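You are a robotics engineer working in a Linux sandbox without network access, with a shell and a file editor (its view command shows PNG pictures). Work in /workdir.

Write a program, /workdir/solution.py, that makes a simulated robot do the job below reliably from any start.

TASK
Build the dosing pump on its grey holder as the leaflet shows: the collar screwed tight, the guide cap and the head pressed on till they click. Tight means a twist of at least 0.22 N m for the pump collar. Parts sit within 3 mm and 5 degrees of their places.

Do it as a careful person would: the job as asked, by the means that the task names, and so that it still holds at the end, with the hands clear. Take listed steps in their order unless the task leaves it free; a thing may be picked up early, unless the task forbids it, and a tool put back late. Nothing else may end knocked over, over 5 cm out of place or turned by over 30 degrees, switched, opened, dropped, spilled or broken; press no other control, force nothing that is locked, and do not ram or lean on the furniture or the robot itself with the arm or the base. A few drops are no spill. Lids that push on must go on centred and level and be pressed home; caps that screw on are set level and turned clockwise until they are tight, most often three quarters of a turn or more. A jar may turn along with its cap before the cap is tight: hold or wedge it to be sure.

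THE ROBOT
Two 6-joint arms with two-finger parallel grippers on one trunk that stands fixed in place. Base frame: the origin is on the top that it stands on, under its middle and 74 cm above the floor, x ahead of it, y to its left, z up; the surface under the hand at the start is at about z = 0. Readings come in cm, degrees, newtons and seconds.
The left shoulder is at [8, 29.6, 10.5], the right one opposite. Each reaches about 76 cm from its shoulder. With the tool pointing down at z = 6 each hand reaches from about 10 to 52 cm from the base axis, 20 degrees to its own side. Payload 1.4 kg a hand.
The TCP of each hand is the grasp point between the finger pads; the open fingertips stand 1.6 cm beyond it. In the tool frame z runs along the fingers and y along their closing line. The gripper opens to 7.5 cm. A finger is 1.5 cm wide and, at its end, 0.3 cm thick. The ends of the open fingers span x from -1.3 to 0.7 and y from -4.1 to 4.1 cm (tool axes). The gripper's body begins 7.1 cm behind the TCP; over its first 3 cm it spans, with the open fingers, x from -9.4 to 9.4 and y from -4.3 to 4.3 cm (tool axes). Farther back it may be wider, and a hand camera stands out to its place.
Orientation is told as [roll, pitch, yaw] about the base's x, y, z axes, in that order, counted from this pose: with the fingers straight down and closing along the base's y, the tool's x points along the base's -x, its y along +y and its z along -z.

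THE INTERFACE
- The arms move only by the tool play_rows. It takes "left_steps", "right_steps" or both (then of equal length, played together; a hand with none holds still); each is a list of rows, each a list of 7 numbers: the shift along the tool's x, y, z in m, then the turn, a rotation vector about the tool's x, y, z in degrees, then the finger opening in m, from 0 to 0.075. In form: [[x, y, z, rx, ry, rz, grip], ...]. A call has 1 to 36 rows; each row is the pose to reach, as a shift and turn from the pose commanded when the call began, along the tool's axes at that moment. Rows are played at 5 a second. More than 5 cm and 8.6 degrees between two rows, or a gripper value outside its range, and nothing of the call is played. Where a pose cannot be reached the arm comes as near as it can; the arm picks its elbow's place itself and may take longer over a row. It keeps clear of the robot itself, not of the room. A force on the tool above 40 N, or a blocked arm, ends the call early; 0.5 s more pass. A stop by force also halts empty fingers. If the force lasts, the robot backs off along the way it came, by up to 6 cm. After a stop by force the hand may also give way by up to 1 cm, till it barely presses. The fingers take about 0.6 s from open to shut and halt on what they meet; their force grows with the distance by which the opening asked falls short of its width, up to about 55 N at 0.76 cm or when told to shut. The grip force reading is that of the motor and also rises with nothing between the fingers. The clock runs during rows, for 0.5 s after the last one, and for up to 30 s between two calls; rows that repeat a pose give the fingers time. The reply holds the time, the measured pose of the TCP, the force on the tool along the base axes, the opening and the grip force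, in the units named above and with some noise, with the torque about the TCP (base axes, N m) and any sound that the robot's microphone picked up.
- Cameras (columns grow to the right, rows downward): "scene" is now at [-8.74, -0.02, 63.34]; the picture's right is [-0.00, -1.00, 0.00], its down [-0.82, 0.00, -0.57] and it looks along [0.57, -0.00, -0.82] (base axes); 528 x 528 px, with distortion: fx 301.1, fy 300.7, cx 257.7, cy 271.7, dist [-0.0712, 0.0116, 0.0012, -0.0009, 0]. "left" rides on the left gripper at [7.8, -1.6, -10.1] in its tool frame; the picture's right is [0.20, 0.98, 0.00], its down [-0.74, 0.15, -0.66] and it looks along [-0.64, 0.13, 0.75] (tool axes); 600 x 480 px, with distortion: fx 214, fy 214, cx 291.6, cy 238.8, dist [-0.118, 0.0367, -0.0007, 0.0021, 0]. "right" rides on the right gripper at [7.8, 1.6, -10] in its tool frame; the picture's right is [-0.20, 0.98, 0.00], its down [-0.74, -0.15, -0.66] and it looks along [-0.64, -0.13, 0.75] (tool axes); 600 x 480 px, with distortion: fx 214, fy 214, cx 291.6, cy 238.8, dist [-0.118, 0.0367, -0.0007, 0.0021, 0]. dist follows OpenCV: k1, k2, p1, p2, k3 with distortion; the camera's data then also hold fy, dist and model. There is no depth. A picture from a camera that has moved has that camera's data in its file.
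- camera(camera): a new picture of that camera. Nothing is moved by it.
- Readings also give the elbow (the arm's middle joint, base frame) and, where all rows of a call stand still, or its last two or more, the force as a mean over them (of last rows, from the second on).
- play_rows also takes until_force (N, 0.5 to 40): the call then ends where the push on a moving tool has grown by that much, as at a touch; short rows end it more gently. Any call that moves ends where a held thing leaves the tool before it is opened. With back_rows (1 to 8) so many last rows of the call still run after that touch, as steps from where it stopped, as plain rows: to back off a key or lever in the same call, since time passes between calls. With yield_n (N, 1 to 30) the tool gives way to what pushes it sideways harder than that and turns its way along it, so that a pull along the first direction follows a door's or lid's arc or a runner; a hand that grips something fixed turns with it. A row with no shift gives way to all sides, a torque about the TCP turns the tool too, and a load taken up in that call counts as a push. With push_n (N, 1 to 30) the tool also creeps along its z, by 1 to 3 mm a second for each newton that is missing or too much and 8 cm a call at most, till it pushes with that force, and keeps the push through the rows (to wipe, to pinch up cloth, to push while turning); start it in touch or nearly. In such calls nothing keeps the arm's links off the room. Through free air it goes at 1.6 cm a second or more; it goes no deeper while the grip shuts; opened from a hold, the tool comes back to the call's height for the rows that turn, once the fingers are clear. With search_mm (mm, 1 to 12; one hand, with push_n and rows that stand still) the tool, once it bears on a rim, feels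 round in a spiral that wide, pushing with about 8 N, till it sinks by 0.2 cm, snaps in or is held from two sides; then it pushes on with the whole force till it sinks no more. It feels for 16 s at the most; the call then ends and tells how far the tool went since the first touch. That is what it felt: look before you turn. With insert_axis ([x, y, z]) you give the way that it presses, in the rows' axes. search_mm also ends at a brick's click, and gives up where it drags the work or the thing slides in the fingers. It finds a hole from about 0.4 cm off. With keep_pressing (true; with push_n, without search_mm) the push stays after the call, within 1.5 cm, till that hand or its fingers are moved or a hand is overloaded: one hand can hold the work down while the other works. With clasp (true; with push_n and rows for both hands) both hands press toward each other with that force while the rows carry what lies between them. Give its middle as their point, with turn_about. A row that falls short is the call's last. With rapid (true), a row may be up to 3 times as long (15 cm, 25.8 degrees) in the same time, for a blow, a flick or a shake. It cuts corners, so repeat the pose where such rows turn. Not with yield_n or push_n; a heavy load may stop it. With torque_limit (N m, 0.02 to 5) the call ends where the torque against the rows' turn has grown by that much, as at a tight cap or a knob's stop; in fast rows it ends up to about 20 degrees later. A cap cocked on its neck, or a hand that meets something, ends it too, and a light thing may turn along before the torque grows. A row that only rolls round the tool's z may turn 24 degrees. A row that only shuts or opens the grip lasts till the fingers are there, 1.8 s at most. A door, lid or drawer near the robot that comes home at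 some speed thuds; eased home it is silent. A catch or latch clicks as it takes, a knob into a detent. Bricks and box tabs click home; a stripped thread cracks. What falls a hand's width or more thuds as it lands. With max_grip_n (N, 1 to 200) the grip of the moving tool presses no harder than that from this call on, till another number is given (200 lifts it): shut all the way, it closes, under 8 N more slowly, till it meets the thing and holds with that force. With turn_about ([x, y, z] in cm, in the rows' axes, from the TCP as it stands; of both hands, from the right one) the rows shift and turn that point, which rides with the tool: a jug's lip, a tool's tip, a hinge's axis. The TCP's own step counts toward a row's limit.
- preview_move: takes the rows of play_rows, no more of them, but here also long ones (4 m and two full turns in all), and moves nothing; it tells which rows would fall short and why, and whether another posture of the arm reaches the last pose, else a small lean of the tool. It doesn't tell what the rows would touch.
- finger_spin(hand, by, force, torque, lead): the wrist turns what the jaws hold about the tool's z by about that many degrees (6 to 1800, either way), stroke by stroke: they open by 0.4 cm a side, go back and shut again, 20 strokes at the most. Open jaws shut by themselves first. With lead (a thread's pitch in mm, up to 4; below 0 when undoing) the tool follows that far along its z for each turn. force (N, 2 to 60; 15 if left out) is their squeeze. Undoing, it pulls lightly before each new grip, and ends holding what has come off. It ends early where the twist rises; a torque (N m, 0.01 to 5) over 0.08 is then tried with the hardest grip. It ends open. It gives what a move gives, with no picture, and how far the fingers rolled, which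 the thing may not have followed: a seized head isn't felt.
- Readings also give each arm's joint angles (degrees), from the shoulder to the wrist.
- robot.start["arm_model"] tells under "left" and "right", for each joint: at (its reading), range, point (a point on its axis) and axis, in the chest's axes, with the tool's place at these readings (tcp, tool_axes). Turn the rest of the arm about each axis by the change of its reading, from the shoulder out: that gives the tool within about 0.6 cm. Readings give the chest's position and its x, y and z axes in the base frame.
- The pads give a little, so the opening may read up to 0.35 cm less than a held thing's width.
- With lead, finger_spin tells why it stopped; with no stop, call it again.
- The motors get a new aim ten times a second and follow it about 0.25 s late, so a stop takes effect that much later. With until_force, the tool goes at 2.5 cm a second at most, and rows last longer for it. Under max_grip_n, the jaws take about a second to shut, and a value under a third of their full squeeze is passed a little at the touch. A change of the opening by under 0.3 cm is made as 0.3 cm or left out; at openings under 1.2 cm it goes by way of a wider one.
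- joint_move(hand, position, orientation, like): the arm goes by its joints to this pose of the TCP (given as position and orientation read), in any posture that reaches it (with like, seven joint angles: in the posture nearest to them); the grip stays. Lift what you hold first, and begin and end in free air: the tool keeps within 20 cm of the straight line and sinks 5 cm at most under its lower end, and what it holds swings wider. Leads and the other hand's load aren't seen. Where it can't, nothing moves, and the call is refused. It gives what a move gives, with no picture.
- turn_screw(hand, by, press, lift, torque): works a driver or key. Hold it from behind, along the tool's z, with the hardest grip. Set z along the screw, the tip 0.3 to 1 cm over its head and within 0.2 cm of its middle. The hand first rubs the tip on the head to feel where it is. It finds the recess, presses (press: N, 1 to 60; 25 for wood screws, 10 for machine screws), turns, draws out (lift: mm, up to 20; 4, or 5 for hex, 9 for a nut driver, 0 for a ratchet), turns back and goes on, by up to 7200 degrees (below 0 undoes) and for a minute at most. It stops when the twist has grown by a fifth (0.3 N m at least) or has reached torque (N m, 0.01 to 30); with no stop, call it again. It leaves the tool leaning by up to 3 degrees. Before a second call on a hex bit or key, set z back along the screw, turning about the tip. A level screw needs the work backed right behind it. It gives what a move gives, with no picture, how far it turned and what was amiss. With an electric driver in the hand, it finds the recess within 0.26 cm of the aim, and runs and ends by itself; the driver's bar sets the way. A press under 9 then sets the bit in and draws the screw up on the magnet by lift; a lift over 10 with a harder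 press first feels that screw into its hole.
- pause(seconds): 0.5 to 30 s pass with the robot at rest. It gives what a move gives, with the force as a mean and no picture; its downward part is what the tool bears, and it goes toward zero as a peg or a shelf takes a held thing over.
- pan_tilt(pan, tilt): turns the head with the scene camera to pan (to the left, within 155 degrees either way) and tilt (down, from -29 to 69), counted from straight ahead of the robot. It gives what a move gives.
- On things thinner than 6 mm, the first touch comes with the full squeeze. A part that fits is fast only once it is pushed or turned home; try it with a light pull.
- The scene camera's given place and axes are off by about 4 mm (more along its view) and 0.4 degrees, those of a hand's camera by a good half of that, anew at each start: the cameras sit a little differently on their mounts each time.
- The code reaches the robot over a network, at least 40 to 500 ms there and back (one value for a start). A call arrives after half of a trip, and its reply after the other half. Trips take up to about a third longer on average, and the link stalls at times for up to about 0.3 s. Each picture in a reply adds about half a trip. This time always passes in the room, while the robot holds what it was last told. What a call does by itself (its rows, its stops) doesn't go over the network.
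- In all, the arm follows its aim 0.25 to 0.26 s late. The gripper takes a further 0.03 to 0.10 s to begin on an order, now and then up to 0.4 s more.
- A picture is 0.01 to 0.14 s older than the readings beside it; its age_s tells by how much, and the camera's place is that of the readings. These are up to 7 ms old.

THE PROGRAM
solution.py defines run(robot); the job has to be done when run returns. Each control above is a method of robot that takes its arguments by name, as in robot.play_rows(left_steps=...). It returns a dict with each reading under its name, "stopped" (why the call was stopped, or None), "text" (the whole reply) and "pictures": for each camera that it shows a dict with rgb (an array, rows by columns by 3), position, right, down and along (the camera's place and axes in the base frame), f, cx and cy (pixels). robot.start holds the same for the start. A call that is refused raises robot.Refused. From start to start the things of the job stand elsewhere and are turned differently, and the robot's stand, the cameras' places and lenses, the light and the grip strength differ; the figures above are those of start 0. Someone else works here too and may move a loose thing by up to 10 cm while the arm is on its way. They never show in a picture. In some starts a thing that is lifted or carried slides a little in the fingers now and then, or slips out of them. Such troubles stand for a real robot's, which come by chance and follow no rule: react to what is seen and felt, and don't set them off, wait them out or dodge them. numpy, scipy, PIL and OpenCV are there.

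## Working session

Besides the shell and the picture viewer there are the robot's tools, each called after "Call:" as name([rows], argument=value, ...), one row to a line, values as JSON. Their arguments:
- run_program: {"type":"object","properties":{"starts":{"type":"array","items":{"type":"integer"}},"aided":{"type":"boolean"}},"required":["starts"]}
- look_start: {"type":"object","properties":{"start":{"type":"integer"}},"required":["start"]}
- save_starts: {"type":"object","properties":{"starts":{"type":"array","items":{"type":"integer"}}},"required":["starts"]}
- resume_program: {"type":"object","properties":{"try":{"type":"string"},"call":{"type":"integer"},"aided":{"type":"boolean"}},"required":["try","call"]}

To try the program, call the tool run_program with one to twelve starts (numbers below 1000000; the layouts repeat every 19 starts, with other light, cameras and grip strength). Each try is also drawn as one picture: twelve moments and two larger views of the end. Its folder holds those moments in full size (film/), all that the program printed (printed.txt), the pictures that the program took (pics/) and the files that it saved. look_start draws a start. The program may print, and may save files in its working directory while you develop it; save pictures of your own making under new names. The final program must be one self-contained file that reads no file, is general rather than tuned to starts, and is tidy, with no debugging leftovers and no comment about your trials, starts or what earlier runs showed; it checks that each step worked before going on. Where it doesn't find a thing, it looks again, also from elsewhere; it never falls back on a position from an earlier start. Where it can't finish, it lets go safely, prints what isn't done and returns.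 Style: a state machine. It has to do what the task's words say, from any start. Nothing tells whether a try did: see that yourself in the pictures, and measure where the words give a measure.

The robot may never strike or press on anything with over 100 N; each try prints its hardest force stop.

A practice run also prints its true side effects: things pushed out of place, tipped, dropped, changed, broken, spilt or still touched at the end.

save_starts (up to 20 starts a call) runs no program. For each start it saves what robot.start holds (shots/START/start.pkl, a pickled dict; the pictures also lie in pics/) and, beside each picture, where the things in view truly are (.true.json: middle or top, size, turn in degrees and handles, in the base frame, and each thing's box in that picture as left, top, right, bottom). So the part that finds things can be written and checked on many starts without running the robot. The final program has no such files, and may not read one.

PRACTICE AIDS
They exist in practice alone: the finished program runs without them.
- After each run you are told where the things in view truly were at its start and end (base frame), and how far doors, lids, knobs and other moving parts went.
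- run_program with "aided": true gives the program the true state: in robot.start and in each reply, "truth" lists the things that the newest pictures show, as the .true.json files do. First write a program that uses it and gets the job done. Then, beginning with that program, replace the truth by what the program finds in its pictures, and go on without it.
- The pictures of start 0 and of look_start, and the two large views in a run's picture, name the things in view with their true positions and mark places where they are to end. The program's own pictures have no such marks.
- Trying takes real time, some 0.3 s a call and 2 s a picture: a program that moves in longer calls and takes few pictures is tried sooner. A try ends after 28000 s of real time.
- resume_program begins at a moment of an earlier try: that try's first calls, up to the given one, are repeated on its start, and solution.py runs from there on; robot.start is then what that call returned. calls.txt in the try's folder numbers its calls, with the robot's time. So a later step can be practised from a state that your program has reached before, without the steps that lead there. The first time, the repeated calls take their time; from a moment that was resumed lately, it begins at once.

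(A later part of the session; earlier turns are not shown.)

```bash
cd /workdir; cat src/f_bench.py src/g_plan.py
```

```text
# ---------------------------------------------------------------- the bench and ways across it

# Cuts across a finger up to its heel, and the gripper's body with its camera, in the tool frame.
FINGER_ROOM = np.array(FINGER[:4] + [(-6.0, -9.2, 0.9, 2.3), (-7.1, -9.4, 0.9, 2.3)])[::-1]
LINK_RADIUS = 4.5
BODY_POINTS = np.array(list(itertools.product(np.linspace(-9.4, 9.4, 11), np.linspace(-4.3, 4.3, 6), (-7.1, -10, -13))))


def hand_points(opening):
    points = []
    for z in np.linspace(1.6, -7.1, 12):
        far, near, thickness = (np.interp(z, FINGER_ROOM[:, 0], FINGER_ROOM[:, i]) for i in (1, 2, 3))
        across = np.linspace(far, near, int(near - far) + 2)
        points += [(x, side * (opening / 2 + y), z) for x in across for side in (-1, 1) for y in (0, thickness)]
    return np.vstack([points, BODY_POINTS])


OPEN_HAND = hand_points(7.5)


class Post:
    """An upright obstacle: a rectangle with rounded corners, from the table up to a height."""

    def __init__(self, centre, top, radius=0.0, half=(0.0, 0.0), yaw=0.0):
        self.frame, self.top = Pose(np.r_[centre[:2], 0.0], about_z(yaw)), top
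        self.radius, self.half = radius, np.array(half)

    def distance(self, points):
        local = self.frame.to_local(points)
        out = np.abs(local[..., :2]) - self.half
        side = np.linalg.norm(np.maximum(out, 0), axis=-1) + np.minimum(out.max(-1), 0) - self.radius
        above = local[..., 2] - self.top
        return np.where((side > 0) & (above > 0), np.hypot(side, above), np.maximum(side, above))


class Wall:
    """A body of one convex solid, as an obstacle."""

    def __init__(self, body):
        self.pose, self.planes = body.pose, body.solids[0].planes

    def distance(self, points):
        return (self.pose.to_local(points) @ self.planes[:, :3].T + self.planes[:, 3]).max(-1)


def link_points(arm, q):
    """Points along the middle of an arm's links."""
    joints = arm.chain.frames(q)[1]
    return np.vstack([np.linspace(a, b, 6) for a, b in zip(joints[1:], joints[2:])])


def arm_clouds(arm):
    """Clouds of points whose convex outlines cover an arm in a picture."""
    ball = unit(np.array([p for p in itertools.product((-1, 0, 1), repeat=3) if any(p)])) * (LINK_RADIUS + 1)
    joints, points = arm.chain.frames(arm.q)[1], hand_points(arm.opening)
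    fingers, body = np.split(points, [-len(BODY_POINTS)])
    camera = np.vstack([arm.mount.p + 0.6 * ball, body])
    plate = joints[0] * [1, 1, 0] + list(itertools.product((-5, 5), (-11, 11), (0, 1)))
    return [np.vstack([a + ball, b + ball]) for a, b in zip(joints, joints[1:])] + [plate] + [
        arm.pose.to_world(cloud) for cloud in (fingers[fingers[:, 1] < 0], fingers[fingers[:, 1] > 0], camera)]


class OtherArm:
    """An arm that stands still, as an obstacle."""

    def __init__(self, arm, q):
        self.hand = cKDTree(arm.pose_at(q).to_world(hand_points(arm.opening)))
        self.links = cKDTree(link_points(arm, q))

    def distance(self, points):
        return np.minimum(self.hand.query(points)[0] - 1.0, self.links.query(points)[0] - LINK_RADIUS)


def posts_of(body):
    """Posts that enclose a body, one for each of its solids."""
    posts = []
    for solid in body.solids:
        frame = body.pose * solid.frame
        if isinstance(solid, Hull):
            low, high = solid.corners.min(0), solid.corners.max(0)
            posts.append(Post(frame.to_world((low + high) / 2), frame.p[2] + high[2], 0, (high - low)[:2] / 2, frame.yaw))
        elif isinstance(solid, Ball):
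            posts.append(Post(frame.p, frame.p[2] + solid.radius, solid.radius))
        else:
            radius, length = solid.a.max(0)
            a, b = frame.to_world([UP * solid.a[:, 1].min(), UP * length])
            top = max(a[2], b[2]) + radius * np.sin(np.radians(frame.tilt))
            posts.append(Post((a + b) / 2, top, radius, (np.linalg.norm((b - a)[:2]) / 2, 0), bearing(b - a)))
    return posts


MAST = [Post((0, 0), 70.0, 3.0), Post((0, 0), 3.5, 0.0, (6.0, 6.0))]
PLATES = [Post((6, y), 0.5, 0.0, (7.5, 12.0)) for y in (-30, 30)]
MAST_CLOUD = np.array(list(itertools.product((-6, 6), (-6, 6), (0, 10))))


class Bench:
    """What stands where."""

    def __init__(self):
        self.holder = self.tray = self.leaflet = None
        self.built, self.loose, self.strangers = [], {}, []

    @property
    def fixed(self):
        return [body for body in (self.holder, self.tray) if body] + self.built

    def _posts(self, bodies):
        return [post for body in bodies + ([Body("bar", self.tray.pose)] if self.tray else []) for post in posts_of(body)]

    def _surroundings(self):
        return self.strangers + ([Wall(self.leaflet)] if self.leaflet else []) + MAST

    def on_pump(self, point):
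        return np.linalg.norm((point - self.holder.pose.p)[:2]) < 4.5 and point[2] > 1.5

    def obstacles(self, taken=None):
        """All but a part that is to be taken, and but the pump if that part is stuck on it."""
        fixed = [self.tray] if taken and self.on_pump(taken.pose.p) else self.fixed
        loose = [body for body in self.loose.values() if not taken or body.name != taken.name]
        return self._posts(fixed + loose) + self._surroundings()

    def places(self, radius, bodies=()):
        """The bench's spots, raised onto the boards, and at which of them a thing has room besides some bodies."""
        spots, free = SPOTS.copy(), np.ones(SPOTS.shape[:2], bool)
        for post in self._posts(self.fixed):
            if post.top < 2:
                over = post.distance(SPOTS - 9 * UP) < radius - 0.9
                spots[over, 2] = np.maximum(spots[over, 2], post.top)
        tall = [post for post in self._posts(self.fixed) if post.top >= 2]
        for obstacle in tall + [post for body in bodies for post in posts_of(body)] + self._surroundings() + PLATES:
            free &= obstacle.distance(SPOTS + 0.2 * UP) > radius - 0.5
        if self.leaflet:
            beyond, aside, _ = np.moveaxis(self.leaflet.pose.to_local(SPOTS), -1, 0)
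            free &= (beyond < 0) | (np.abs(aside) > 24)
        return spots, free


def clearance(points, obstacles):
    return min((obstacle.distance(points).min() for obstacle in obstacles), default=np.inf)


def sweep(arm, start, end):
    """Joint readings along the direct way between two postures."""
    step = arm.pose_at(start).step_to(arm.pose_at(end))
    rows = max(np.linalg.norm(step[:3]) / 3.0, np.degrees(np.linalg.norm(step[3:])) / 5.5, np.abs(end - start).max() / 7)
    return [start + (end - start) * share for share in eased(int(rows) + 2)]


def raised(arm, pose, height):
    """The posture above a pose at some height, leaning the tool as far as that takes."""
    heading = bearing(-pose.R[:, 0])
    spot = np.r_[pose.p[:2], max(height, pose.p[2])]
    radial = arm.heading_to(spot)
    for axes in [pose.R] + [leaning(h, lean) for h in (heading, radial) for lean in (20, 28, 36, 44)]:
        q = arm.joints_for(Pose(spot, axes), margin=4.0)
        if q is not None:
            return q
    return None


def route(arm, goal, points, obstacles):
    """The simplest way to a pose on which the given points of the tool frame keep clear."""
    end = arm.joints_for(goal)
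    if end is None:
        raise Setback(f"the {arm.hand} hand cannot reach {np.round(goal.p)}")

    def room(path):
        cloud = np.array([arm.pose_at(q).to_world(points) for q in path])
        links = np.array([link_points(arm, q) for q in path])
        rooms = [np.minimum(each.distance(cloud).min(1), each.distance(links).min(1) - LINK_RADIUS) for each in obstacles]
        return np.min(rooms + [cloud[..., 2].min(1), [2.0 + arm.own_room(q) for q in path]], axis=0)

    def spare(path):
        """The least room beyond what is wanted, which is less only near tight ends."""
        away = np.linalg.norm([arm.pose_at(q).p - [arm.pose.p, goal.p] for q in path], axis=-1)
        return (room(path) - np.minimum(2.5, (at_ends - 0.3 + 0.3 * away).min(1))).min()

    at_ends, ways = room([arm.q, end]), []
    for height in (0, 12, 16, 20, 24):
        up, over = raised(arm, arm.pose, height), raised(arm, goal, height)
        for stops in ([up], [over], [up, over]) if height else ([],):
            if all(q is not None for q in stops):
                stops = [arm.q] + stops + [end]
                path = [q for a, b in zip(stops, stops[1:]) if np.abs(b - a).max() > 0.5 for q in sweep(arm, a, b)]
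                path = path or [end]
                ways.append((spare(path), path))
                if ways[-1][0] >= 0:
                    return path
    return max(ways, key=lambda way: way[0])[1]


# ---------------------------------------------------------------- the steps and their grasps

class Step(NamedTuple):
    part: str
    width: float    # across the place where the fingers take it
    tip: float      # height of the fingertips over its foot
    squeeze: float  # newtons
    over: float     # height of its foot when it is just clear of what is built so far
    entry: float    # ... when it has to be well centred
    seat: float     # ... to which it is lowered
    rest: float     # ... when it is in place; 0 if it drops out of sight
    aside: float = 0.0  # from its axis to the wall by which it is taken


STEPS = [
    Step("gasket", 0.6, -0.2, 12, 8.1, 8.1, 8.0, 8.0, aside=2.15),
    Step("barrel", 3.52, 7.0, 25, 8.3, 8.3, 1.76, 1.8),
    Step("ball", 1.6, 0.25, 15, 10.1, 10.1, 10.1, 0),
    Step("cage", 2.95, 0.95, 15, 10.1, 10.1, 9.35, 0),
    Step("spring", 2.6, 1.7, 10, 10.1, 10.1, 8.7, 0),
    Step("piston", 1.3, 5.4, 25, 10.1, 10.1, 8.2, 7.85),
    Step("collar", 5.68, 0.75, 25, 15.7, 8.7, 7.55, 7.7),
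    Step("cap", 4.2, 0.3, 40, 15.7, 14.5, 9.3, 9.3),
    Step("head", 3.96, 1.3, 40, 15.7, 15.6, 14.2, 13.95),
]
PRESSED = ("cap", "head")
PLAY = {"piston": ((0.05, 0.05, 0.3), (2, 2, 0.1)), "head": (0.3, (4, 4, 5))}  # in shift and turn, when in place
PINCH = np.array([0.05, 0.0, 1.15])
TIP_CORNERS = np.array([(x, 0.0, z) for z, far, near, _ in FINGER[:2] for x in (far, near)])
LOOK_HEIGHT = 4.5
LOOKOUTS = ((65, 18, 18), (30, 18, 18), (20, 29, 24), (-5, 20, 18))  # inwards of straight ahead, reach, lean
SPOUT_YAW = -90.0
GLANCES = ((0, 55), (12, 48), (-12, 62))  # pan and tilt of the head
PATIENCE = 8
SCREW_LEAN, STROKE, THREAD_PITCH = 15.0, 85.0, 0.38
TIGHT = 0.22  # N m
TIGHT_HEIGHT = 6.9


class Grasp(NamedTuple):
    arm: Arm
    heading: float
    lean: float
    opening: float
    aside: float

    def pose(self, step, part):
        """The tool's pose with its fingers at a part. Heading and lean count as if that stood upright."""
        axes = leaning(self.heading, self.lean)
        overhang = -((TIP_CORNERS - PINCH) @ axes[2]).min()
        return Pose(part.p, part.tipping) * Pose(UP * (step.tip + overhang) - axes @ (PINCH + [0, self.aside, 0]), axes)


def parked(arm, outwards):
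    shoulder = arm.chain.points[0] * [1, 1, 0]
    heading = outwards * np.sign(shoulder[1])
    return Pose(shoulder + about_z(heading) @ [18, 0, 24], leaning(heading, 30))


def stood(in_hand, foot, heading):
    """The upright pose of a held part with its foot at a point, when the hand has some heading."""
    return Pose(foot, about_z(heading + 90 - bearing(in_hand.R[1])))


def grasps(arms, step, body, obstacles, failed):
    """The grasps that reach a standing part and keep clear of the rest, the best first; unlike ones that failed."""
    foot, middle = body.pose.p, body.pose.p + UP * max(step.tip, 0.8)
    near = [obstacle for obstacle in obstacles if obstacle.distance(foot[None])[0] < 20]
    openings = {min(step.width + spare, Arm.WIDEST) for spare in (2.2, 1.4, 0.8)}
    swept = {opening: np.vstack([hand_points(step.width), hand_points(opening)]) for opening in openings}
    options = [Grasp(arm, arm.heading_to(foot) + swing, *rest) for arm, swing, *rest in itertools.product(
        arms, range(-105, 106, 15), range(2, 43, 5), openings, {step.aside, -step.aside})]

    def effort(grasp):
        reach = np.linalg.norm((foot - grasp.arm.chain.points[0])[:2])
        swing = abs(grasp.heading - grasp.arm.heading_to(foot))
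        tried = sum(other.arm is grasp.arm and abs(other.heading - grasp.heading) < 25 for other in failed)
        return swing / 60 + abs(grasp.lean - 20) / 15 + max(reach - 32, 0) / 10 - grasp.opening / 2 + 0.8 * tried

    if step.part == "head":
        options = [grasp for grasp in options if abs(abs(wrap(body.pose.yaw - grasp.heading)) - 90) > 42 and effort(grasp) < -1]
    queue = sorted((effort(grasp), i, False) for i, grasp in enumerate(options))
    while queue:
        cost, i, rated = heapq.heappop(queue)
        grasp = options[i]
        tool = grasp.pose(step, body.pose)
        if not rated:
            points = tool.to_world(swept[grasp.opening])
            room = min(clearance(points, near), points[-len(BODY_POINTS):, 2].min())
            if room > 0.1:
                sight = middle + np.arange(1.5, 10, 0.5)[:, None] * unit(tool.to_world(grasp.arm.mount.p) - middle)
                hidden = np.clip(0.8 - clearance(sight, near), 0, 1)
                heapq.heappush(queue, (cost + 3 * max(1.5 - room, 0) ** 2 + 3 * hidden, i, True))
        elif grasp.arm.reaches(tool, LOOK_HEIGHT):
            if clearance(link_points(grasp.arm, grasp.arm.joints_for(tool)), obstacles) > LINK_RADIUS:
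                yield grasp
```

```bash
cd /workdir; sed -n 1,330p src/h_job.py
```

```text
# ---------------------------------------------------------------- the job

class Job:
    """The state machine. Each state is a method that returns the next one."""

    def __init__(self, robot):
        self.link = Link(robot)
        self.arms = [Arm(self.link, hand) for hand in ("left", "right")]
        self.bench = Bench()
        self.todo = list(STEPS)
        self.grasp = self.held = self.in_hand = None
        self.refuted, self.setbacks, self.calibrated = [], 0, False
        self.failed, self.free_twists, self.cocked, self.brought = [], [], False, False

    @property
    def step(self):
        return self.todo[0]

    @property
    def arm(self):
        return self.grasp.arm

    @property
    def watcher(self):
        return next(arm for arm in self.arms if arm is not self.arm)

    @property
    def gripping(self):
        return self.arm.grip == 0 and -0.45 < self.arm.opening - self.step.width < 0.3

    @property
    def spout_yaw(self):
        return self.bench.holder.pose.yaw + SPOUT_YAW

    def on_axis(self, height):
        return np.r_[self.bench.holder.pose.p[:2], height]

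    # -- moves that several states use

    def travel(self, arm, goal):
        points = hand_points(max(arm.opening, arm.grip))
        if self.held and arm is self.arm:
            points = np.vstack([points, self.in_hand.to_world(surface_points(self.held.solids))])
        other = next(a for a in self.arms if a is not arm)
        if np.linalg.norm(goal.p - arm.pose.p) > 8:
            arm.drift = np.zeros(6)
        reply = arm.move(route(arm, goal, points, self.bench.obstacles() + [OtherArm(other, other.q)]))
        if reply["stopped"]:
            raise Setback(f"the {arm.hand} arm was stopped: {reply['stopped']}")

    def park(self, arm, outwards=15.0):
        goal = parked(arm, outwards)
        if np.linalg.norm(arm.pose.p - goal.p) > 3:
            self.travel(arm, goal)

    def make_way(self, goal):
        """Park the idle arm where it leaves the working one room at a pose."""
        idle, q = self.watcher, self.arm.joints_for(goal)
        points = np.vstack([goal.to_world(OPEN_HAND), link_points(self.arm, q)])
        self.park(idle, max((15.0, 45.0, 75.0), key=lambda outwards: min(
            9.0, clearance(points, [OtherArm(idle, idle.joints_for(parked(idle, outwards)))]))))

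    def facing_holder(self, arm, back, height, lean, aside=0.0):
        spot = self.on_axis(height) + about_z(arm.heading_to(self.bench.holder.pose.p)) @ [-back, aside, 0]
        return Pose(spot, leaning(arm.heading_to(spot), lean))

    def watch(self):
        """Bring the idle hand's camera as near to the pump as the working hand leaves room for."""
        watcher, worker = self.watcher, OtherArm(self.arm, self.arm.q)
        for back in np.arange(15, 21.0):
            goal = self.facing_holder(watcher, back, max(self.step.over + 7, 17), 18)
            if clearance(goal.to_world(hand_points(watcher.opening)), [worker]) > 1.8 + 0.3 * self.setbacks:
                break
        if np.linalg.norm(watcher.pose.p - goal.p) > 1.5:
            self.travel(watcher, goal)

    def release(self):
        """Open the hand and lift it clear of the part."""
        self.held = None
        self.arm.set_grip(self.step.width + 1.3 if self.bench.on_pump(self.arm.pose.p) else self.grasp.opening)
        self.arm.rise(height_of(self.step.part) - self.step.tip + 2.5)

    def clear_hand(self):
        """Release, if the hand is shut or down among the parts."""
        spot = self.arm.pose.p
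        if self.arm.grip == 0 or spot[2] < self.step.tip + 3 + self.step.rest * self.bench.on_pump(spot):
            self.release()

    def sight_holder(self, arm, span):
        view = arm.look()
        bodies = self.bench.fixed + [view.fingers]
        shift = Outline(view, bodies).best_shift(view, span)
        shifts = {(view, body): shift for body in self.bench.fixed}
        support = fit([view], bodies, [Prior(view, view.pose, 1.5, 3.0)], (8, 6, 4, 3, 2, 2), shifts)
        return view, support[view, self.bench.holder][0]

    def measure_held(self, settled=True):
        """Where the held part is, from both hands' pictures. A settled one keeps its place unless it has slid."""
        if not self.gripping:
            raise Setback("it has slipped out")
        views = [self.arm.look(), self.watcher.look()]
        fingers = [view.fingers for view in views]
        priors = [Prior(view, view.pose, 0.3, 0.5) for view in views]
        fit(views, self.bench.fixed + fingers, priors, (5, 3, 2))
        camera, poses, tries = self.arm.mount.inverse(), [view.pose for view in views], []
        bodies = self.bench.fixed + [self.held] + fingers
        guesses = [(0.15, (2, 2), 0, 0.06) if settled else (0.4, (3, 2, 2), 0, 0.06),
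                   (1.0, (6, 4, 3, 2, 2), 0, 0.0), (2.5, (4, 3, 2, 2), 18, -0.05)]
        for slack, spans, reach, bonus in [(0.01, (2,), 0, 0)] if self.held.name == "ball" else guesses:
            if reach and max(tries)[0] > 0.68:
                break
            for view, pose in zip(views, poses):
                view.pose = pose
            self.held.pose = views[0].pose * camera * self.in_hand
            shifts = {(view, self.held): Outline(view, bodies).of(bodies.index(self.held)).best_shift(view, reach)
                      for view in views if reach}
            grip = Prior(self.held, camera * self.in_hand, slack * np.array([0.25, 0.1, 0.4]),
                         slack * np.array([1.0, 4.0, 4.0]), camera.R, views[0], self.in_hand.to_local(PINCH))
            support = fit(views, bodies, priors + [grip], spans, shifts)
            shares = [(share * count + 2.5) / (count + 8) for share, count in (support[view, self.held] for view in views)]
            tries.append((np.mean(shares) + bonus, shares, slack, self.held.pose, [view.pose for view in views]))
        _, shares, _, self.held.pose, poses = max(tries)
        for arm, view, pose in zip((self.arm, self.watcher), views, poses):
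            view.pose = pose
            arm.trust(view)
        self.in_hand = self.arm.pose.inverse() * self.held.pose
        return shares

    def over_pump(self, arm, in_hand, foot):
        """The tool's pose that stands a held part upright over the pump with its foot at a point."""
        part = stood(in_hand, foot, arm.heading_to(self.on_axis(0)))
        if self.step.part == "head":
            part = Pose(foot, about_z(self.spout_yaw))
        return part * in_hand.inverse()

    def tool_for(self, foot):
        return self.over_pump(self.arm, self.in_hand, foot)

    def fits_on(self, arm, in_hand, margin):
        """Whether an arm can put a part on the pump as it holds it."""
        poses = (self.over_pump(arm, in_hand, self.on_axis(z)) for z in (self.step.over + 2.5, self.step.seat))
        return all(arm.joints_for(pose, margin=margin) is not None for pose in poses)

    def direct_grasp(self, body):
        """The best grasp with which a part goes straight onto the pump, if there is one."""
        options = grasps(self.arms, self.step, body, self.bench.obstacles(body), self.failed)
        return next((grasp for grasp in options
                     if self.fits_on(grasp.arm, grasp.pose(self.step, body.pose).inverse() * body.pose, 6.0)), None)

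    def landing_for(self, arm, in_hand):
        """The pose in which to put a held part down so that a direct grasp takes it; None if there is none."""
        name, plans = self.step.part, []
        spots, free = self.bench.places(9.0, [body for body in self.bench.loose.values() if body.name != name])
        spots = spots[free & (spots[..., 2] == 0)]
        spot = spots[np.linalg.norm(spots - arm.chain.points[0] * [1, 0.65, 0] - [24, 0, 0], axis=1).argmin()]
        for swing in range(-90, 91, 30):
            landed = Body(name, stood(in_hand, spot, arm.heading_to(spot) + swing))
            second = arm.reaches(landed.pose * in_hand.inverse(), LOOK_HEIGHT) and self.direct_grasp(landed)
            if second:
                plans.append((abs(second.heading - second.arm.heading_to(spot)) + 0.7 * abs(swing), landed.pose))
        return min(plans, key=lambda plan: plan[0])[1] if plans else None

    def relay_grasp(self, body):
        """A grasp with which a part can be put down where a direct grasp takes it."""
        options = grasps(self.arms, self.step, body, self.bench.obstacles(body), self.failed)
        for grasp in itertools.islice(options, 0, 40, 8):
            if self.landing_for(grasp.arm, grasp.pose(self.step, body.pose).inverse() * body.pose):
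                return grasp
        raise Setback("no grasp reaches it")

    def foreground(self, view):
        """What a view shows besides the robot and the things that are fixed."""
        clouds, boards = [MAST_CLOUD], []
        for arm in self.arms:
            clouds += view.fingers.clouds if view.camera == arm.hand else arm_clouds(arm)
        for body in self.bench.fixed:
            for solid, cloud in zip(body.solids, body.clouds):
                (boards if solid.paint == "wood" else clouds).append(cloud)
        return Foreground(view, clouds, boards, self.bench.leaflet.clouds if self.bench.leaflet else [])

    def scan(self, grounds):
        """Place the loose parts by the scene's view, which comes first, and by all views where that leaves doubt."""
        bench, seen = self.bench, []

        def search(name):
            spots, free = bench.places(radius_of(name), seen)
            for part, spot in self.refuted:
                free &= (part != name) | (np.linalg.norm((spots - spot)[..., :2], axis=-1) > 1.5)
            sighting = Sighting(0.0, None) if name == "barrel" else locate(grounds[:1], name, spots, free)
            return locate(grounds, name, spots, free) if sighting.score < SURE and len(grounds) > 1 else sighting

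        bench.strangers = []
        for names in (COLOURED, PLAIN):
            sightings = {step.part: search(step.part) for step in self.todo if step.part in names}
            while sightings:
                score, body = sightings.pop(max(sightings, key=lambda name: sightings[name].score))
                if score < (LIKELY if len(grounds) > 1 else SURE):
                    break
                bench.loose[body.name] = body
                seen.append(body)
                for ground in grounds:
                    ground.close(body)
                for name, (_, rival) in sightings.items():
                    if rival and np.linalg.norm(rival.pose.p - body.pose.p) < 7:
                        sightings[name] = search(name)
            if names is COLOURED:
                strangers = [ground.close_strangers() for ground in grounds][0]
                bench.strangers = [Post(centre, top, radius) for centre, radius, top in strangers]

    # -- the machine

    def run(self):
        state = self.start
        while state:
            state = self.advance(state)

    def advance(self, state):
        if self.setbacks > PATIENCE:
            return self.give_up()
        try:
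            return state()
        except (Setback, ValueError) as setback:
            self.note(setback)
            return self.recover if self.todo else self.give_up

    def note(self, setback):
        print(f"{self.step.part if self.todo else 'end'}: {setback}")
        self.setbacks += 1

    # -- states

    def start(self):
        for arm in self.arms:
            arm.anchor()
            self.park(arm, outwards=0.0)
            self.park(arm)
        return self.survey

    def survey(self):
        if self.setbacks:
            pan, tilt = GLANCES[self.setbacks % len(GLANCES)]
            self.link.call("pan_tilt", pan=pan, tilt=tilt)
        bench, view = self.bench, self.link.view("scene")
        bench.holder = bench.tray = None
        bench.leaflet = find_leaflet(view)
        ground, bodies = self.foreground(view), []
        for name in ("holder", "tray"):
            score, body = locate([ground], name, SPOTS, True)
            if score < 0.6:
                raise Setback(f"the {name} is not to be seen")
            ground.close(body)
            bodies.append(body)
        fit([view], bodies, [Prior(body, body.pose, (1, 1, 0.01), (0.01, 0.01, 3)) for body in bodies], (4, 3, 2, 2))
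        bench.holder, bench.tray = bodies
        self.scan([self.foreground(view)])
        return self.calibrate

    def calibrate(self):
        grounds = [self.foreground(self.link.view("scene"))]
        for arm in self.arms:
            arm.find_mount()
            views = []
            for place in ((14, 20, 22), (5, 18, 16, 8), (3, 13, 10), (5, 18, 22, -8)):
                self.travel(arm, self.facing_holder(arm, *place))
                view, share = self.sight_holder(arm, 12 if views else 44)
                if share > 0.45:
                    views.append(view)
                    grounds.append(self.foreground(view))
                    arm.calibrate(views, self.on_axis(3.0))
            self.park(arm)
            if len(views) < 3:
                raise Setback(f"the {arm.hand} camera does not find the holder")
        self.scan(grounds)
        self.calibrated = True
        return self.find

    def find(self):
        for arm in self.arms:
            self.park(arm)
        self.scan([self.foreground(self.link.view("scene"))])
        return self.approach if self.step.part in self.bench.loose else self.look_around

    def look_around(self):
        grounds = [self.foreground(self.link.view("scene"))]
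        for arm in self.arms:
            shoulder = arm.chain.points[0] * [1, 1, 0]
            for inwards, reach, lean in LOOKOUTS:
                heading = -inwards * np.sign(shoulder[1])
                self.travel(arm, Pose(shoulder + about_z(heading) @ [reach, 0, 19], leaning(heading, lean)))
                view, share = self.sight_holder(arm, 12)
                if share < 0.45:
                    view.pose = arm.pose * arm.mount
                grounds.append(self.foreground(view))
            self.park(arm)
        self.scan(grounds)
        if self.step.part not in self.bench.loose:
            self.refuted.clear()
            raise Setback("it is nowhere to be seen")
        return self.approach

    def approach(self):
        body = self.bench.loose[self.step.part]
        self.grasp = self.direct_grasp(body) or self.relay_grasp(body)
        goal = self.grasp.pose(self.step, body.pose).shifted(UP * LOOK_HEIGHT)
        self.make_way(goal)
        self.arm.grip = self.grasp.opening
        self.travel(self.arm, goal)
        return self.pick

    def sight_part(self, body, stand, views, span):
        """Fit a part and its neighbours to one more picture on the way down. Returns the share of its outline found."""
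        arm, view = self.arm, self.arm.look()
        view.hide(view.fingers)
        view.guess = view.pose
        views.append(view)
        group = [other for other in self.bench.loose.values() if np.linalg.norm(other.pose.p - body.pose.p) < 6]
        shift = Outline(view, group).best_shift(view, span)
        priors = [Prior(views[0], views[0].guess, (0.3, 0.3, 0.2), 0.4)]
        priors += [Prior(b, (arm.pose_at(a.joints) * arm.mount).inverse() * arm.pose_at(b.joints) * arm.mount, 0.05, 0.15, parent=a)
                   for a, b in zip(views, views[1:])]
        priors += [Prior(b, stand if b is body else b.pose, (1.5, 1.5, 0.02), (0.1, 0.1, 15 if b.name == "head" else 0.1))
                   for b in group]
        support = fit(views, self.bench.fixed + group, priors, (4, 3, 2, 2), {(view, b): shift for b in group if len(views) == 1})
        arm.trust(view)
        if body.solids[0].paint == "steel":
            outline = Outline(view, [body])
            return np.sum(outline.roughening(view, outline.uv[:, None]) > 0.25) / max(len(outline.uv), 8) - 0.4
        return support[view, body][0]
```

```bash
cd /workdir; sed -n 331,660p src/h_job.py
```

```text
    def pick(self):
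        arm, body = self.arm, self.bench.loose[self.step.part]
        stand, views, stuck = body.pose, [], self.bench.on_pump(body.pose.p)
        for height in (2.0, 0.7, 0.0):
            share, moved = self.sight_part(body, stand, views, 6 if stuck else 24), np.linalg.norm(body.pose.p - stand.p)
            if share < (0.5 if moved > 2.0 else 0.3):
                self.refuted.append((body.name, stand.p))
                del self.bench.loose[body.name]
                raise Setback("it is not where it was seen")
            if moved > 2.0:
                return self.approach
            if body.name == "barrel" and not height:
                arm.set_grip(self.step.width + 0.8)  # narrower than the flange just below
            goal = self.grasp.pose(self.step, body.pose).shifted(UP * height)
            arm.slide(goal, 0.8)
        arm.settle(goal)
        self.sight_part(body, stand, views, 4)
        self.in_hand = arm.pose.inverse() * body.pose
        self.in_hand.p[1] += self.grasp.aside - self.in_hand.to_world(UP * self.step.tip)[1]
        arm.set_grip(0, self.step.squeeze)
        if not self.gripping:
            raise Setback("the fingers have not got it")
        self.held, self.brought = self.bench.loose.pop(body.name), stuck
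        if stuck and body.name in PRESSED and body.pose.p[2] < self.step.rest + 1:
            return self.press
        arm.rise(self.step.over + 2 - body.pose.p[2] if stuck else LOOK_HEIGHT)
        return self.carry

    def put_down(self):
        landing = self.landing_for(self.arm, self.in_hand)
        if landing is None:
            raise Setback("there is no room to put it down")
        goal = landing * self.in_hand.inverse()
        self.make_way(goal)
        self.travel(self.arm, goal.shifted(UP * LOOK_HEIGHT))
        self.arm.slide(goal.shifted(-0.15 * UP), 0.5)
        self.held.pose, self.bench.loose[self.held.name] = landing, self.held
        self.release()
        return self.find

    def carry(self):
        if not self.gripping:
            raise Setback("it has slipped out")
        if not self.fits_on(self.arm, self.in_hand, 2.5):
            return self.put_down
        self.brought = True
        self.travel(self.arm, self.tool_for(self.on_axis(self.step.over + 2.5)))
        self.watch()
        return self.align

    def align(self):
        arm, step = self.arm, self.step
        self.link.clicked = False
        self.measure_held(settled=False)
        mouth = self.sight_stem()[0] if step.part in PRESSED else self.on_axis(0)
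        for height in sorted({step.over + 1.3, min(step.over, step.entry + 2) + 1.3, step.entry + 0.45})[::-1]:
            arm.slide(self.tool_for(np.r_[mouth[:2], height]), 0.5)
            self.measure_held()
        for _ in range(4):
            if self.held.pose.tilt > 3.5:
                arm.slide(self.tool_for(np.r_[mouth[:2], step.entry + 0.45]), 0.5)
            elif np.linalg.norm((self.held.pose.p - mouth)[:2]) > 0.06:
                arm.trim(self.in_hand.p, mouth)
            else:
                break
            self.measure_held()
        if np.linalg.norm((self.held.pose.p - mouth)[:2]) > 0.3:
            raise Setback("it does not come over the middle")
        return self.insert

    def sight_stem(self):
        """Where the top of the piston's stem is, which has some play, and the share of its outline found."""
        piston = next(body for body in self.bench.built if body.name == "piston")
        piston.pose = Pose(self.on_axis(7.85))
        views = [arm.look() for arm in self.arms]
        bodies = self.bench.fixed + ([self.held] if self.held else []) + [view.fingers for view in views]
        shifts = {}
        for view in views:
            outline = Outline(view, bodies, 1.5).of(bodies.index(piston))
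            outline.keep(outline.points[:, 2] > 15)
            if len(outline.uv) > 4:
                shifts[view, piston] = outline.best_shift(view, 10)
        support = fit(views, bodies, [Prior(piston, piston.pose, (0.03, 0.03, 0.25), (3, 3, 1), pivot=UP)], (2, 2), shifts)
        return piston.pose.to_world(UP * STEM), max(support[view, piston][0] for view in views)

    def insert(self):
        arm, step = self.arm, self.step
        arm.nudge(self.in_hand.p, self.on_axis(max(step.entry - 0.5, step.seat)), [2], [1])
        self.measure_held()
        for height in sorted({max(step.entry - 2.0, step.seat), step.seat})[::-1]:
            for slack in (0.15, 0.45):
                if self.held.pose.p[2] > height + slack:
                    arm.slide(self.tool_for(self.on_axis(height)), 0.4)
                    self.measure_held()
            if self.held.pose.p[2] > height + 0.65 and not (step.part in PRESSED and height == step.seat):
                raise Setback("it does not go down")
        return self.press if step.part in PRESSED else self.let_go

    def press(self):
        arm = self.arm
        arm.set_grip(0, 200)
        for force in range(4, 37, 3):
            if not self.link.clicked:
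                goal = self.tool_for(self.on_axis((arm.pose * self.in_hand).p[2]))
                arm.follow(arm.line(goal, 1.0)[-1:], hold=3, load=-UP * force)
        if not self.link.clicked:
            raise Setback("it does not click")
        for _ in range(3):
            arm.slide(self.tool_for(self.on_axis(self.step.rest)), 0.5)
            self.measure_held()
            if self.askew(self.held) < 2.0:
                break
        return self.let_go

    def let_go(self):
        self.release()
        return self.check

    def sight_barrel(self):
        """Look down into the barrel and tell what lies uppermost in it."""
        axis, arms = self.on_axis(0), (self.arm, self.watcher)
        for arm, lean, swing in itertools.product(arms, (10, 13, 16, 20), (0, 30, -30, 60, -60)):
            heading = arm.heading_to(axis) + swing
            eye = axis + about_z(heading) @ [-0.9 - 0.11 * lean, 0, 17.5]
            goal = Pose(eye, leaning(heading, lean)) * Pose(-arm.mount.p)
            if arm.reaches(goal, 0) and clearance(goal.to_world(OPEN_HAND), self.bench.obstacles()) > 1.5:
                self.park(arms[arm is self.arm])
                self.travel(arm, goal)
                return uppermost(self.sight_holder(arm, 10)[0], axis)
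        raise Setback("no camera gets over the barrel")

    def peek(self):
        seen = self.sight_barrel()
        if seen == "blocked":
            self.note("it is caught on the barrel's rim")
            return self.centre
        if seen != self.step.part:
            self.note("it is not in the barrel")
            return self.find
        return self.done

    def centre(self):
        """Bring the fingers together over the barrel's mouth, from two sides, so that what is caught there falls in."""
        arm, mouth = self.arm, Pose(self.on_axis(MOUTH + 0.35 - self.step.tip))
        for swing in (-45, 45):
            goal = self.grasp._replace(heading=arm.heading_to(mouth.p) + swing, lean=SCREW_LEAN).pose(self.step, mouth)
            arm.grip = Arm.WIDEST
            self.travel(arm, goal.shifted(4 * UP))
            arm.trust(self.sight_holder(arm, 6)[0])
            arm.slide(goal, 0.8)
            arm.settle(goal)
            arm.set_grip(self.step.width + 0.15, 5)
            arm.set_grip(Arm.WIDEST)
            arm.rise(4.0)
        return self.peek

    def sight_on_pump(self, heights):
        """The part as it fits both hands' pictures best, starting from some heights, and the share of its outline found."""
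        views = [self.arm.look(), self.watcher.look()]
        name, tries = self.step.part, []
        others = [body for body in self.bench.fixed if body.name != name] + [view.fingers for view in views]
        fit(views, others, [Prior(view, view.pose, 0.3, 0.5) for view in views], (5, 3, 2))
        views[1].hide(views[0].fingers)
        for height in heights:
            body = Body(name, Pose(self.on_axis(height), about_z(self.spout_yaw)))
            play = Prior(body, body.pose, *PLAY.get(name, (0.3, (4, 4, 0.1))))
            outlines = [Outline(view, [body] + others, 2.0).of(0) for view in views]
            shifts = {(view, body): outline.best_shift(view, 6) for view, outline in zip(views, outlines)}
            support = fit(views, others + [body], [play], (4, 3, 2, 2), shifts)
            found, count = np.transpose([support[view, body] for view in views])
            tries.append(Sighting(found @ count / max(count.sum(), 8), body))
            if tries[-1].score > 0.65:
                break
        return max(tries, key=lambda sighting: sighting.score)

    def askew(self, body):
        return abs(wrap(body.pose.yaw - self.spout_yaw)) if body.name == "head" else 0.0

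    def sits(self, body, height):
        miss = body.pose.p - self.on_axis(height)
        near = np.linalg.norm(miss[:2]) < 0.28 and abs(miss[2]) < (0.55 if body.name == "piston" else 0.35)
        return near and max(body.pose.tilt, self.askew(body)) < 4.5

    def check(self):
        """Find the part on the pump: in its place, or stuck on the way there."""
        step = self.step
        if not step.rest:
            return self.peek
        if not self.bench.on_pump(self.arm.pose.p):
            goal = self.facing_holder(self.arm, 1, max(step.rest + height_of(step.part), step.over) + 3.5, 24)
            self.make_way(goal)
            self.travel(self.arm, goal)
        self.watch()
        share, body = self.sight_on_pump(np.arange(step.rest, step.over + 0.5, 0.8))
        if share < 0.55:
            self.note("it is not on the pump")
            return self.find
        if not self.sits(body, step.rest) or step.part in PRESSED and not self.link.clicked:
            self.note("it does not sit right")
            self.bench.loose[step.part] = body
            return self.approach
        self.bench.loose.pop(step.part, None)
        self.bench.built.append(body)
        return self.screw if step.part == "collar" else self.done

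    def done(self):
        self.todo.pop(0)
        self.setbacks, self.failed, self.grasp, self.brought = 0, [], None, False
        return self.find if self.todo else self.finish

    def collar_pose(self, swing, sunk=0.0):
        heading = self.arm.heading_to(self.on_axis(0)) + swing
        foot = Pose(self.on_axis(self.bench.built[-1].pose.p[2] - sunk))
        return self.grasp._replace(heading=heading, lean=SCREW_LEAN).pose(self.step, foot)

    @property
    def swing(self):
        return wrap(bearing(-self.arm.pose.R[:, 0]) - self.arm.heading_to(self.on_axis(0)))

    def stroke(self, end, pace, lead=0.0, **options):
        """Turn the hand about the pump's axis, sinking by lead for each turn."""
        arm, start, path = self.arm, self.swing, [self.arm.q]
        for swing in np.linspace(start, end, int(abs(end - start) / pace) + 2)[1:]:
            path.append(arm.joints_for(self.collar_pose(swing, lead * (start - swing) / 360), path[-1], margin=0))
            if path[-1] is None:
                raise Setback("the wrist does not get round the collar")
        return arm.follow(path[1:], **options)

    @property
    def twist(self):
        return self.link.reading[f"{self.arm.hand}_ft_torque"][2]

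    def take_collar(self, swing):
        """Open the hand, turn it back and grip the collar anew, lightly enough to spare the thread."""
        arm, collar = self.arm, self.bench.built[-1]
        arm.set_grip(7.2)
        arm.slide(self.collar_pose(self.swing))
        self.stroke(swing, 7.0)
        view = arm.look()
        priors = [Prior(view, view.pose, 0.3, 0.5), Prior(collar, collar.pose, (0.1, 0.1, 0.5), (2, 2, 1))]
        fit([view], self.bench.fixed + [view.fingers], priors, (5, 3, 2, 2))
        arm.trust(view)
        arm.slide(self.collar_pose(swing), 0.5)
        arm.set_grip(0, 14)

    def screw(self):
        self.park(self.watcher)
        if len(self.free_twists) > 9:
            raise Setback("it does not get tight")
        if self.cocked:
            self.take_collar(-STROKE)
            self.stroke(STROKE, 5.5, THREAD_PITCH)
            self.cocked = False
        self.take_collar(STROKE)
        if self.stroke(-STROKE, 5.5, THREAD_PITCH, torque_limit=0.3)["stopped"]:
            return self.tighten
        self.free_twists.append(self.twist)
        return self.screw

    def tighten(self):
        """Turn on in small steps till the twist, less the wrist's own friction, is well past what is asked."""
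        wanted = TIGHT + 0.13 + np.median(self.free_twists or [0.1])
        self.take_collar(30.0)
        aim = self.swing
        for squeeze in (14, 19, 24):
            self.arm.set_grip(0, squeeze)
            for _ in range(8):
                aim -= 1.3
                self.stroke(aim, 5.0, hold=3)
                if self.twist > wanted:
                    self.arm.move([self.arm.q])
                    self.release()
                    return self.check_collar
        self.free_twists.append(min(self.twist, 0.15))
        return self.screw

    def check_collar(self):
        self.watch()
        share, body = self.sight_on_pump((TIGHT_HEIGHT, self.step.rest))
        self.cocked = share < 0.55 or not self.sits(body, TIGHT_HEIGHT)
        if self.cocked:
            raise Setback("it is tight but not down")
        self.bench.built[-1] = body
        return self.done

    def finish(self):
        for arm in self.arms:
            self.park(arm)

    def recover(self):
        if not self.calibrated:
            return self.start
        if self.bench.built and self.bench.built[-1].name == self.step.part == "collar":
            return self.screw
        if self.held and self.gripping:
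            self.arm.rise(min(3.0, max(self.step.over + 2.5 - (self.arm.pose * self.in_hand).p[2], 0)))
            return self.carry
        if self.grasp:
            self.failed.append(self.grasp)
            self.clear_hand()
        return self.check if self.brought else self.find

    def give_up(self):
        print("Not done:", ", ".join(step.part for step in self.todo) or "parking the arms")
        with contextlib.suppress(Setback, ValueError):
            if self.held and self.gripping:
                self.put_down()
        with contextlib.suppress(Setback, ValueError):
            if self.grasp:
                self.clear_hand()
        with contextlib.suppress(Setback, ValueError):
            self.finish()


def run(robot):
    Job(robot).run()
```

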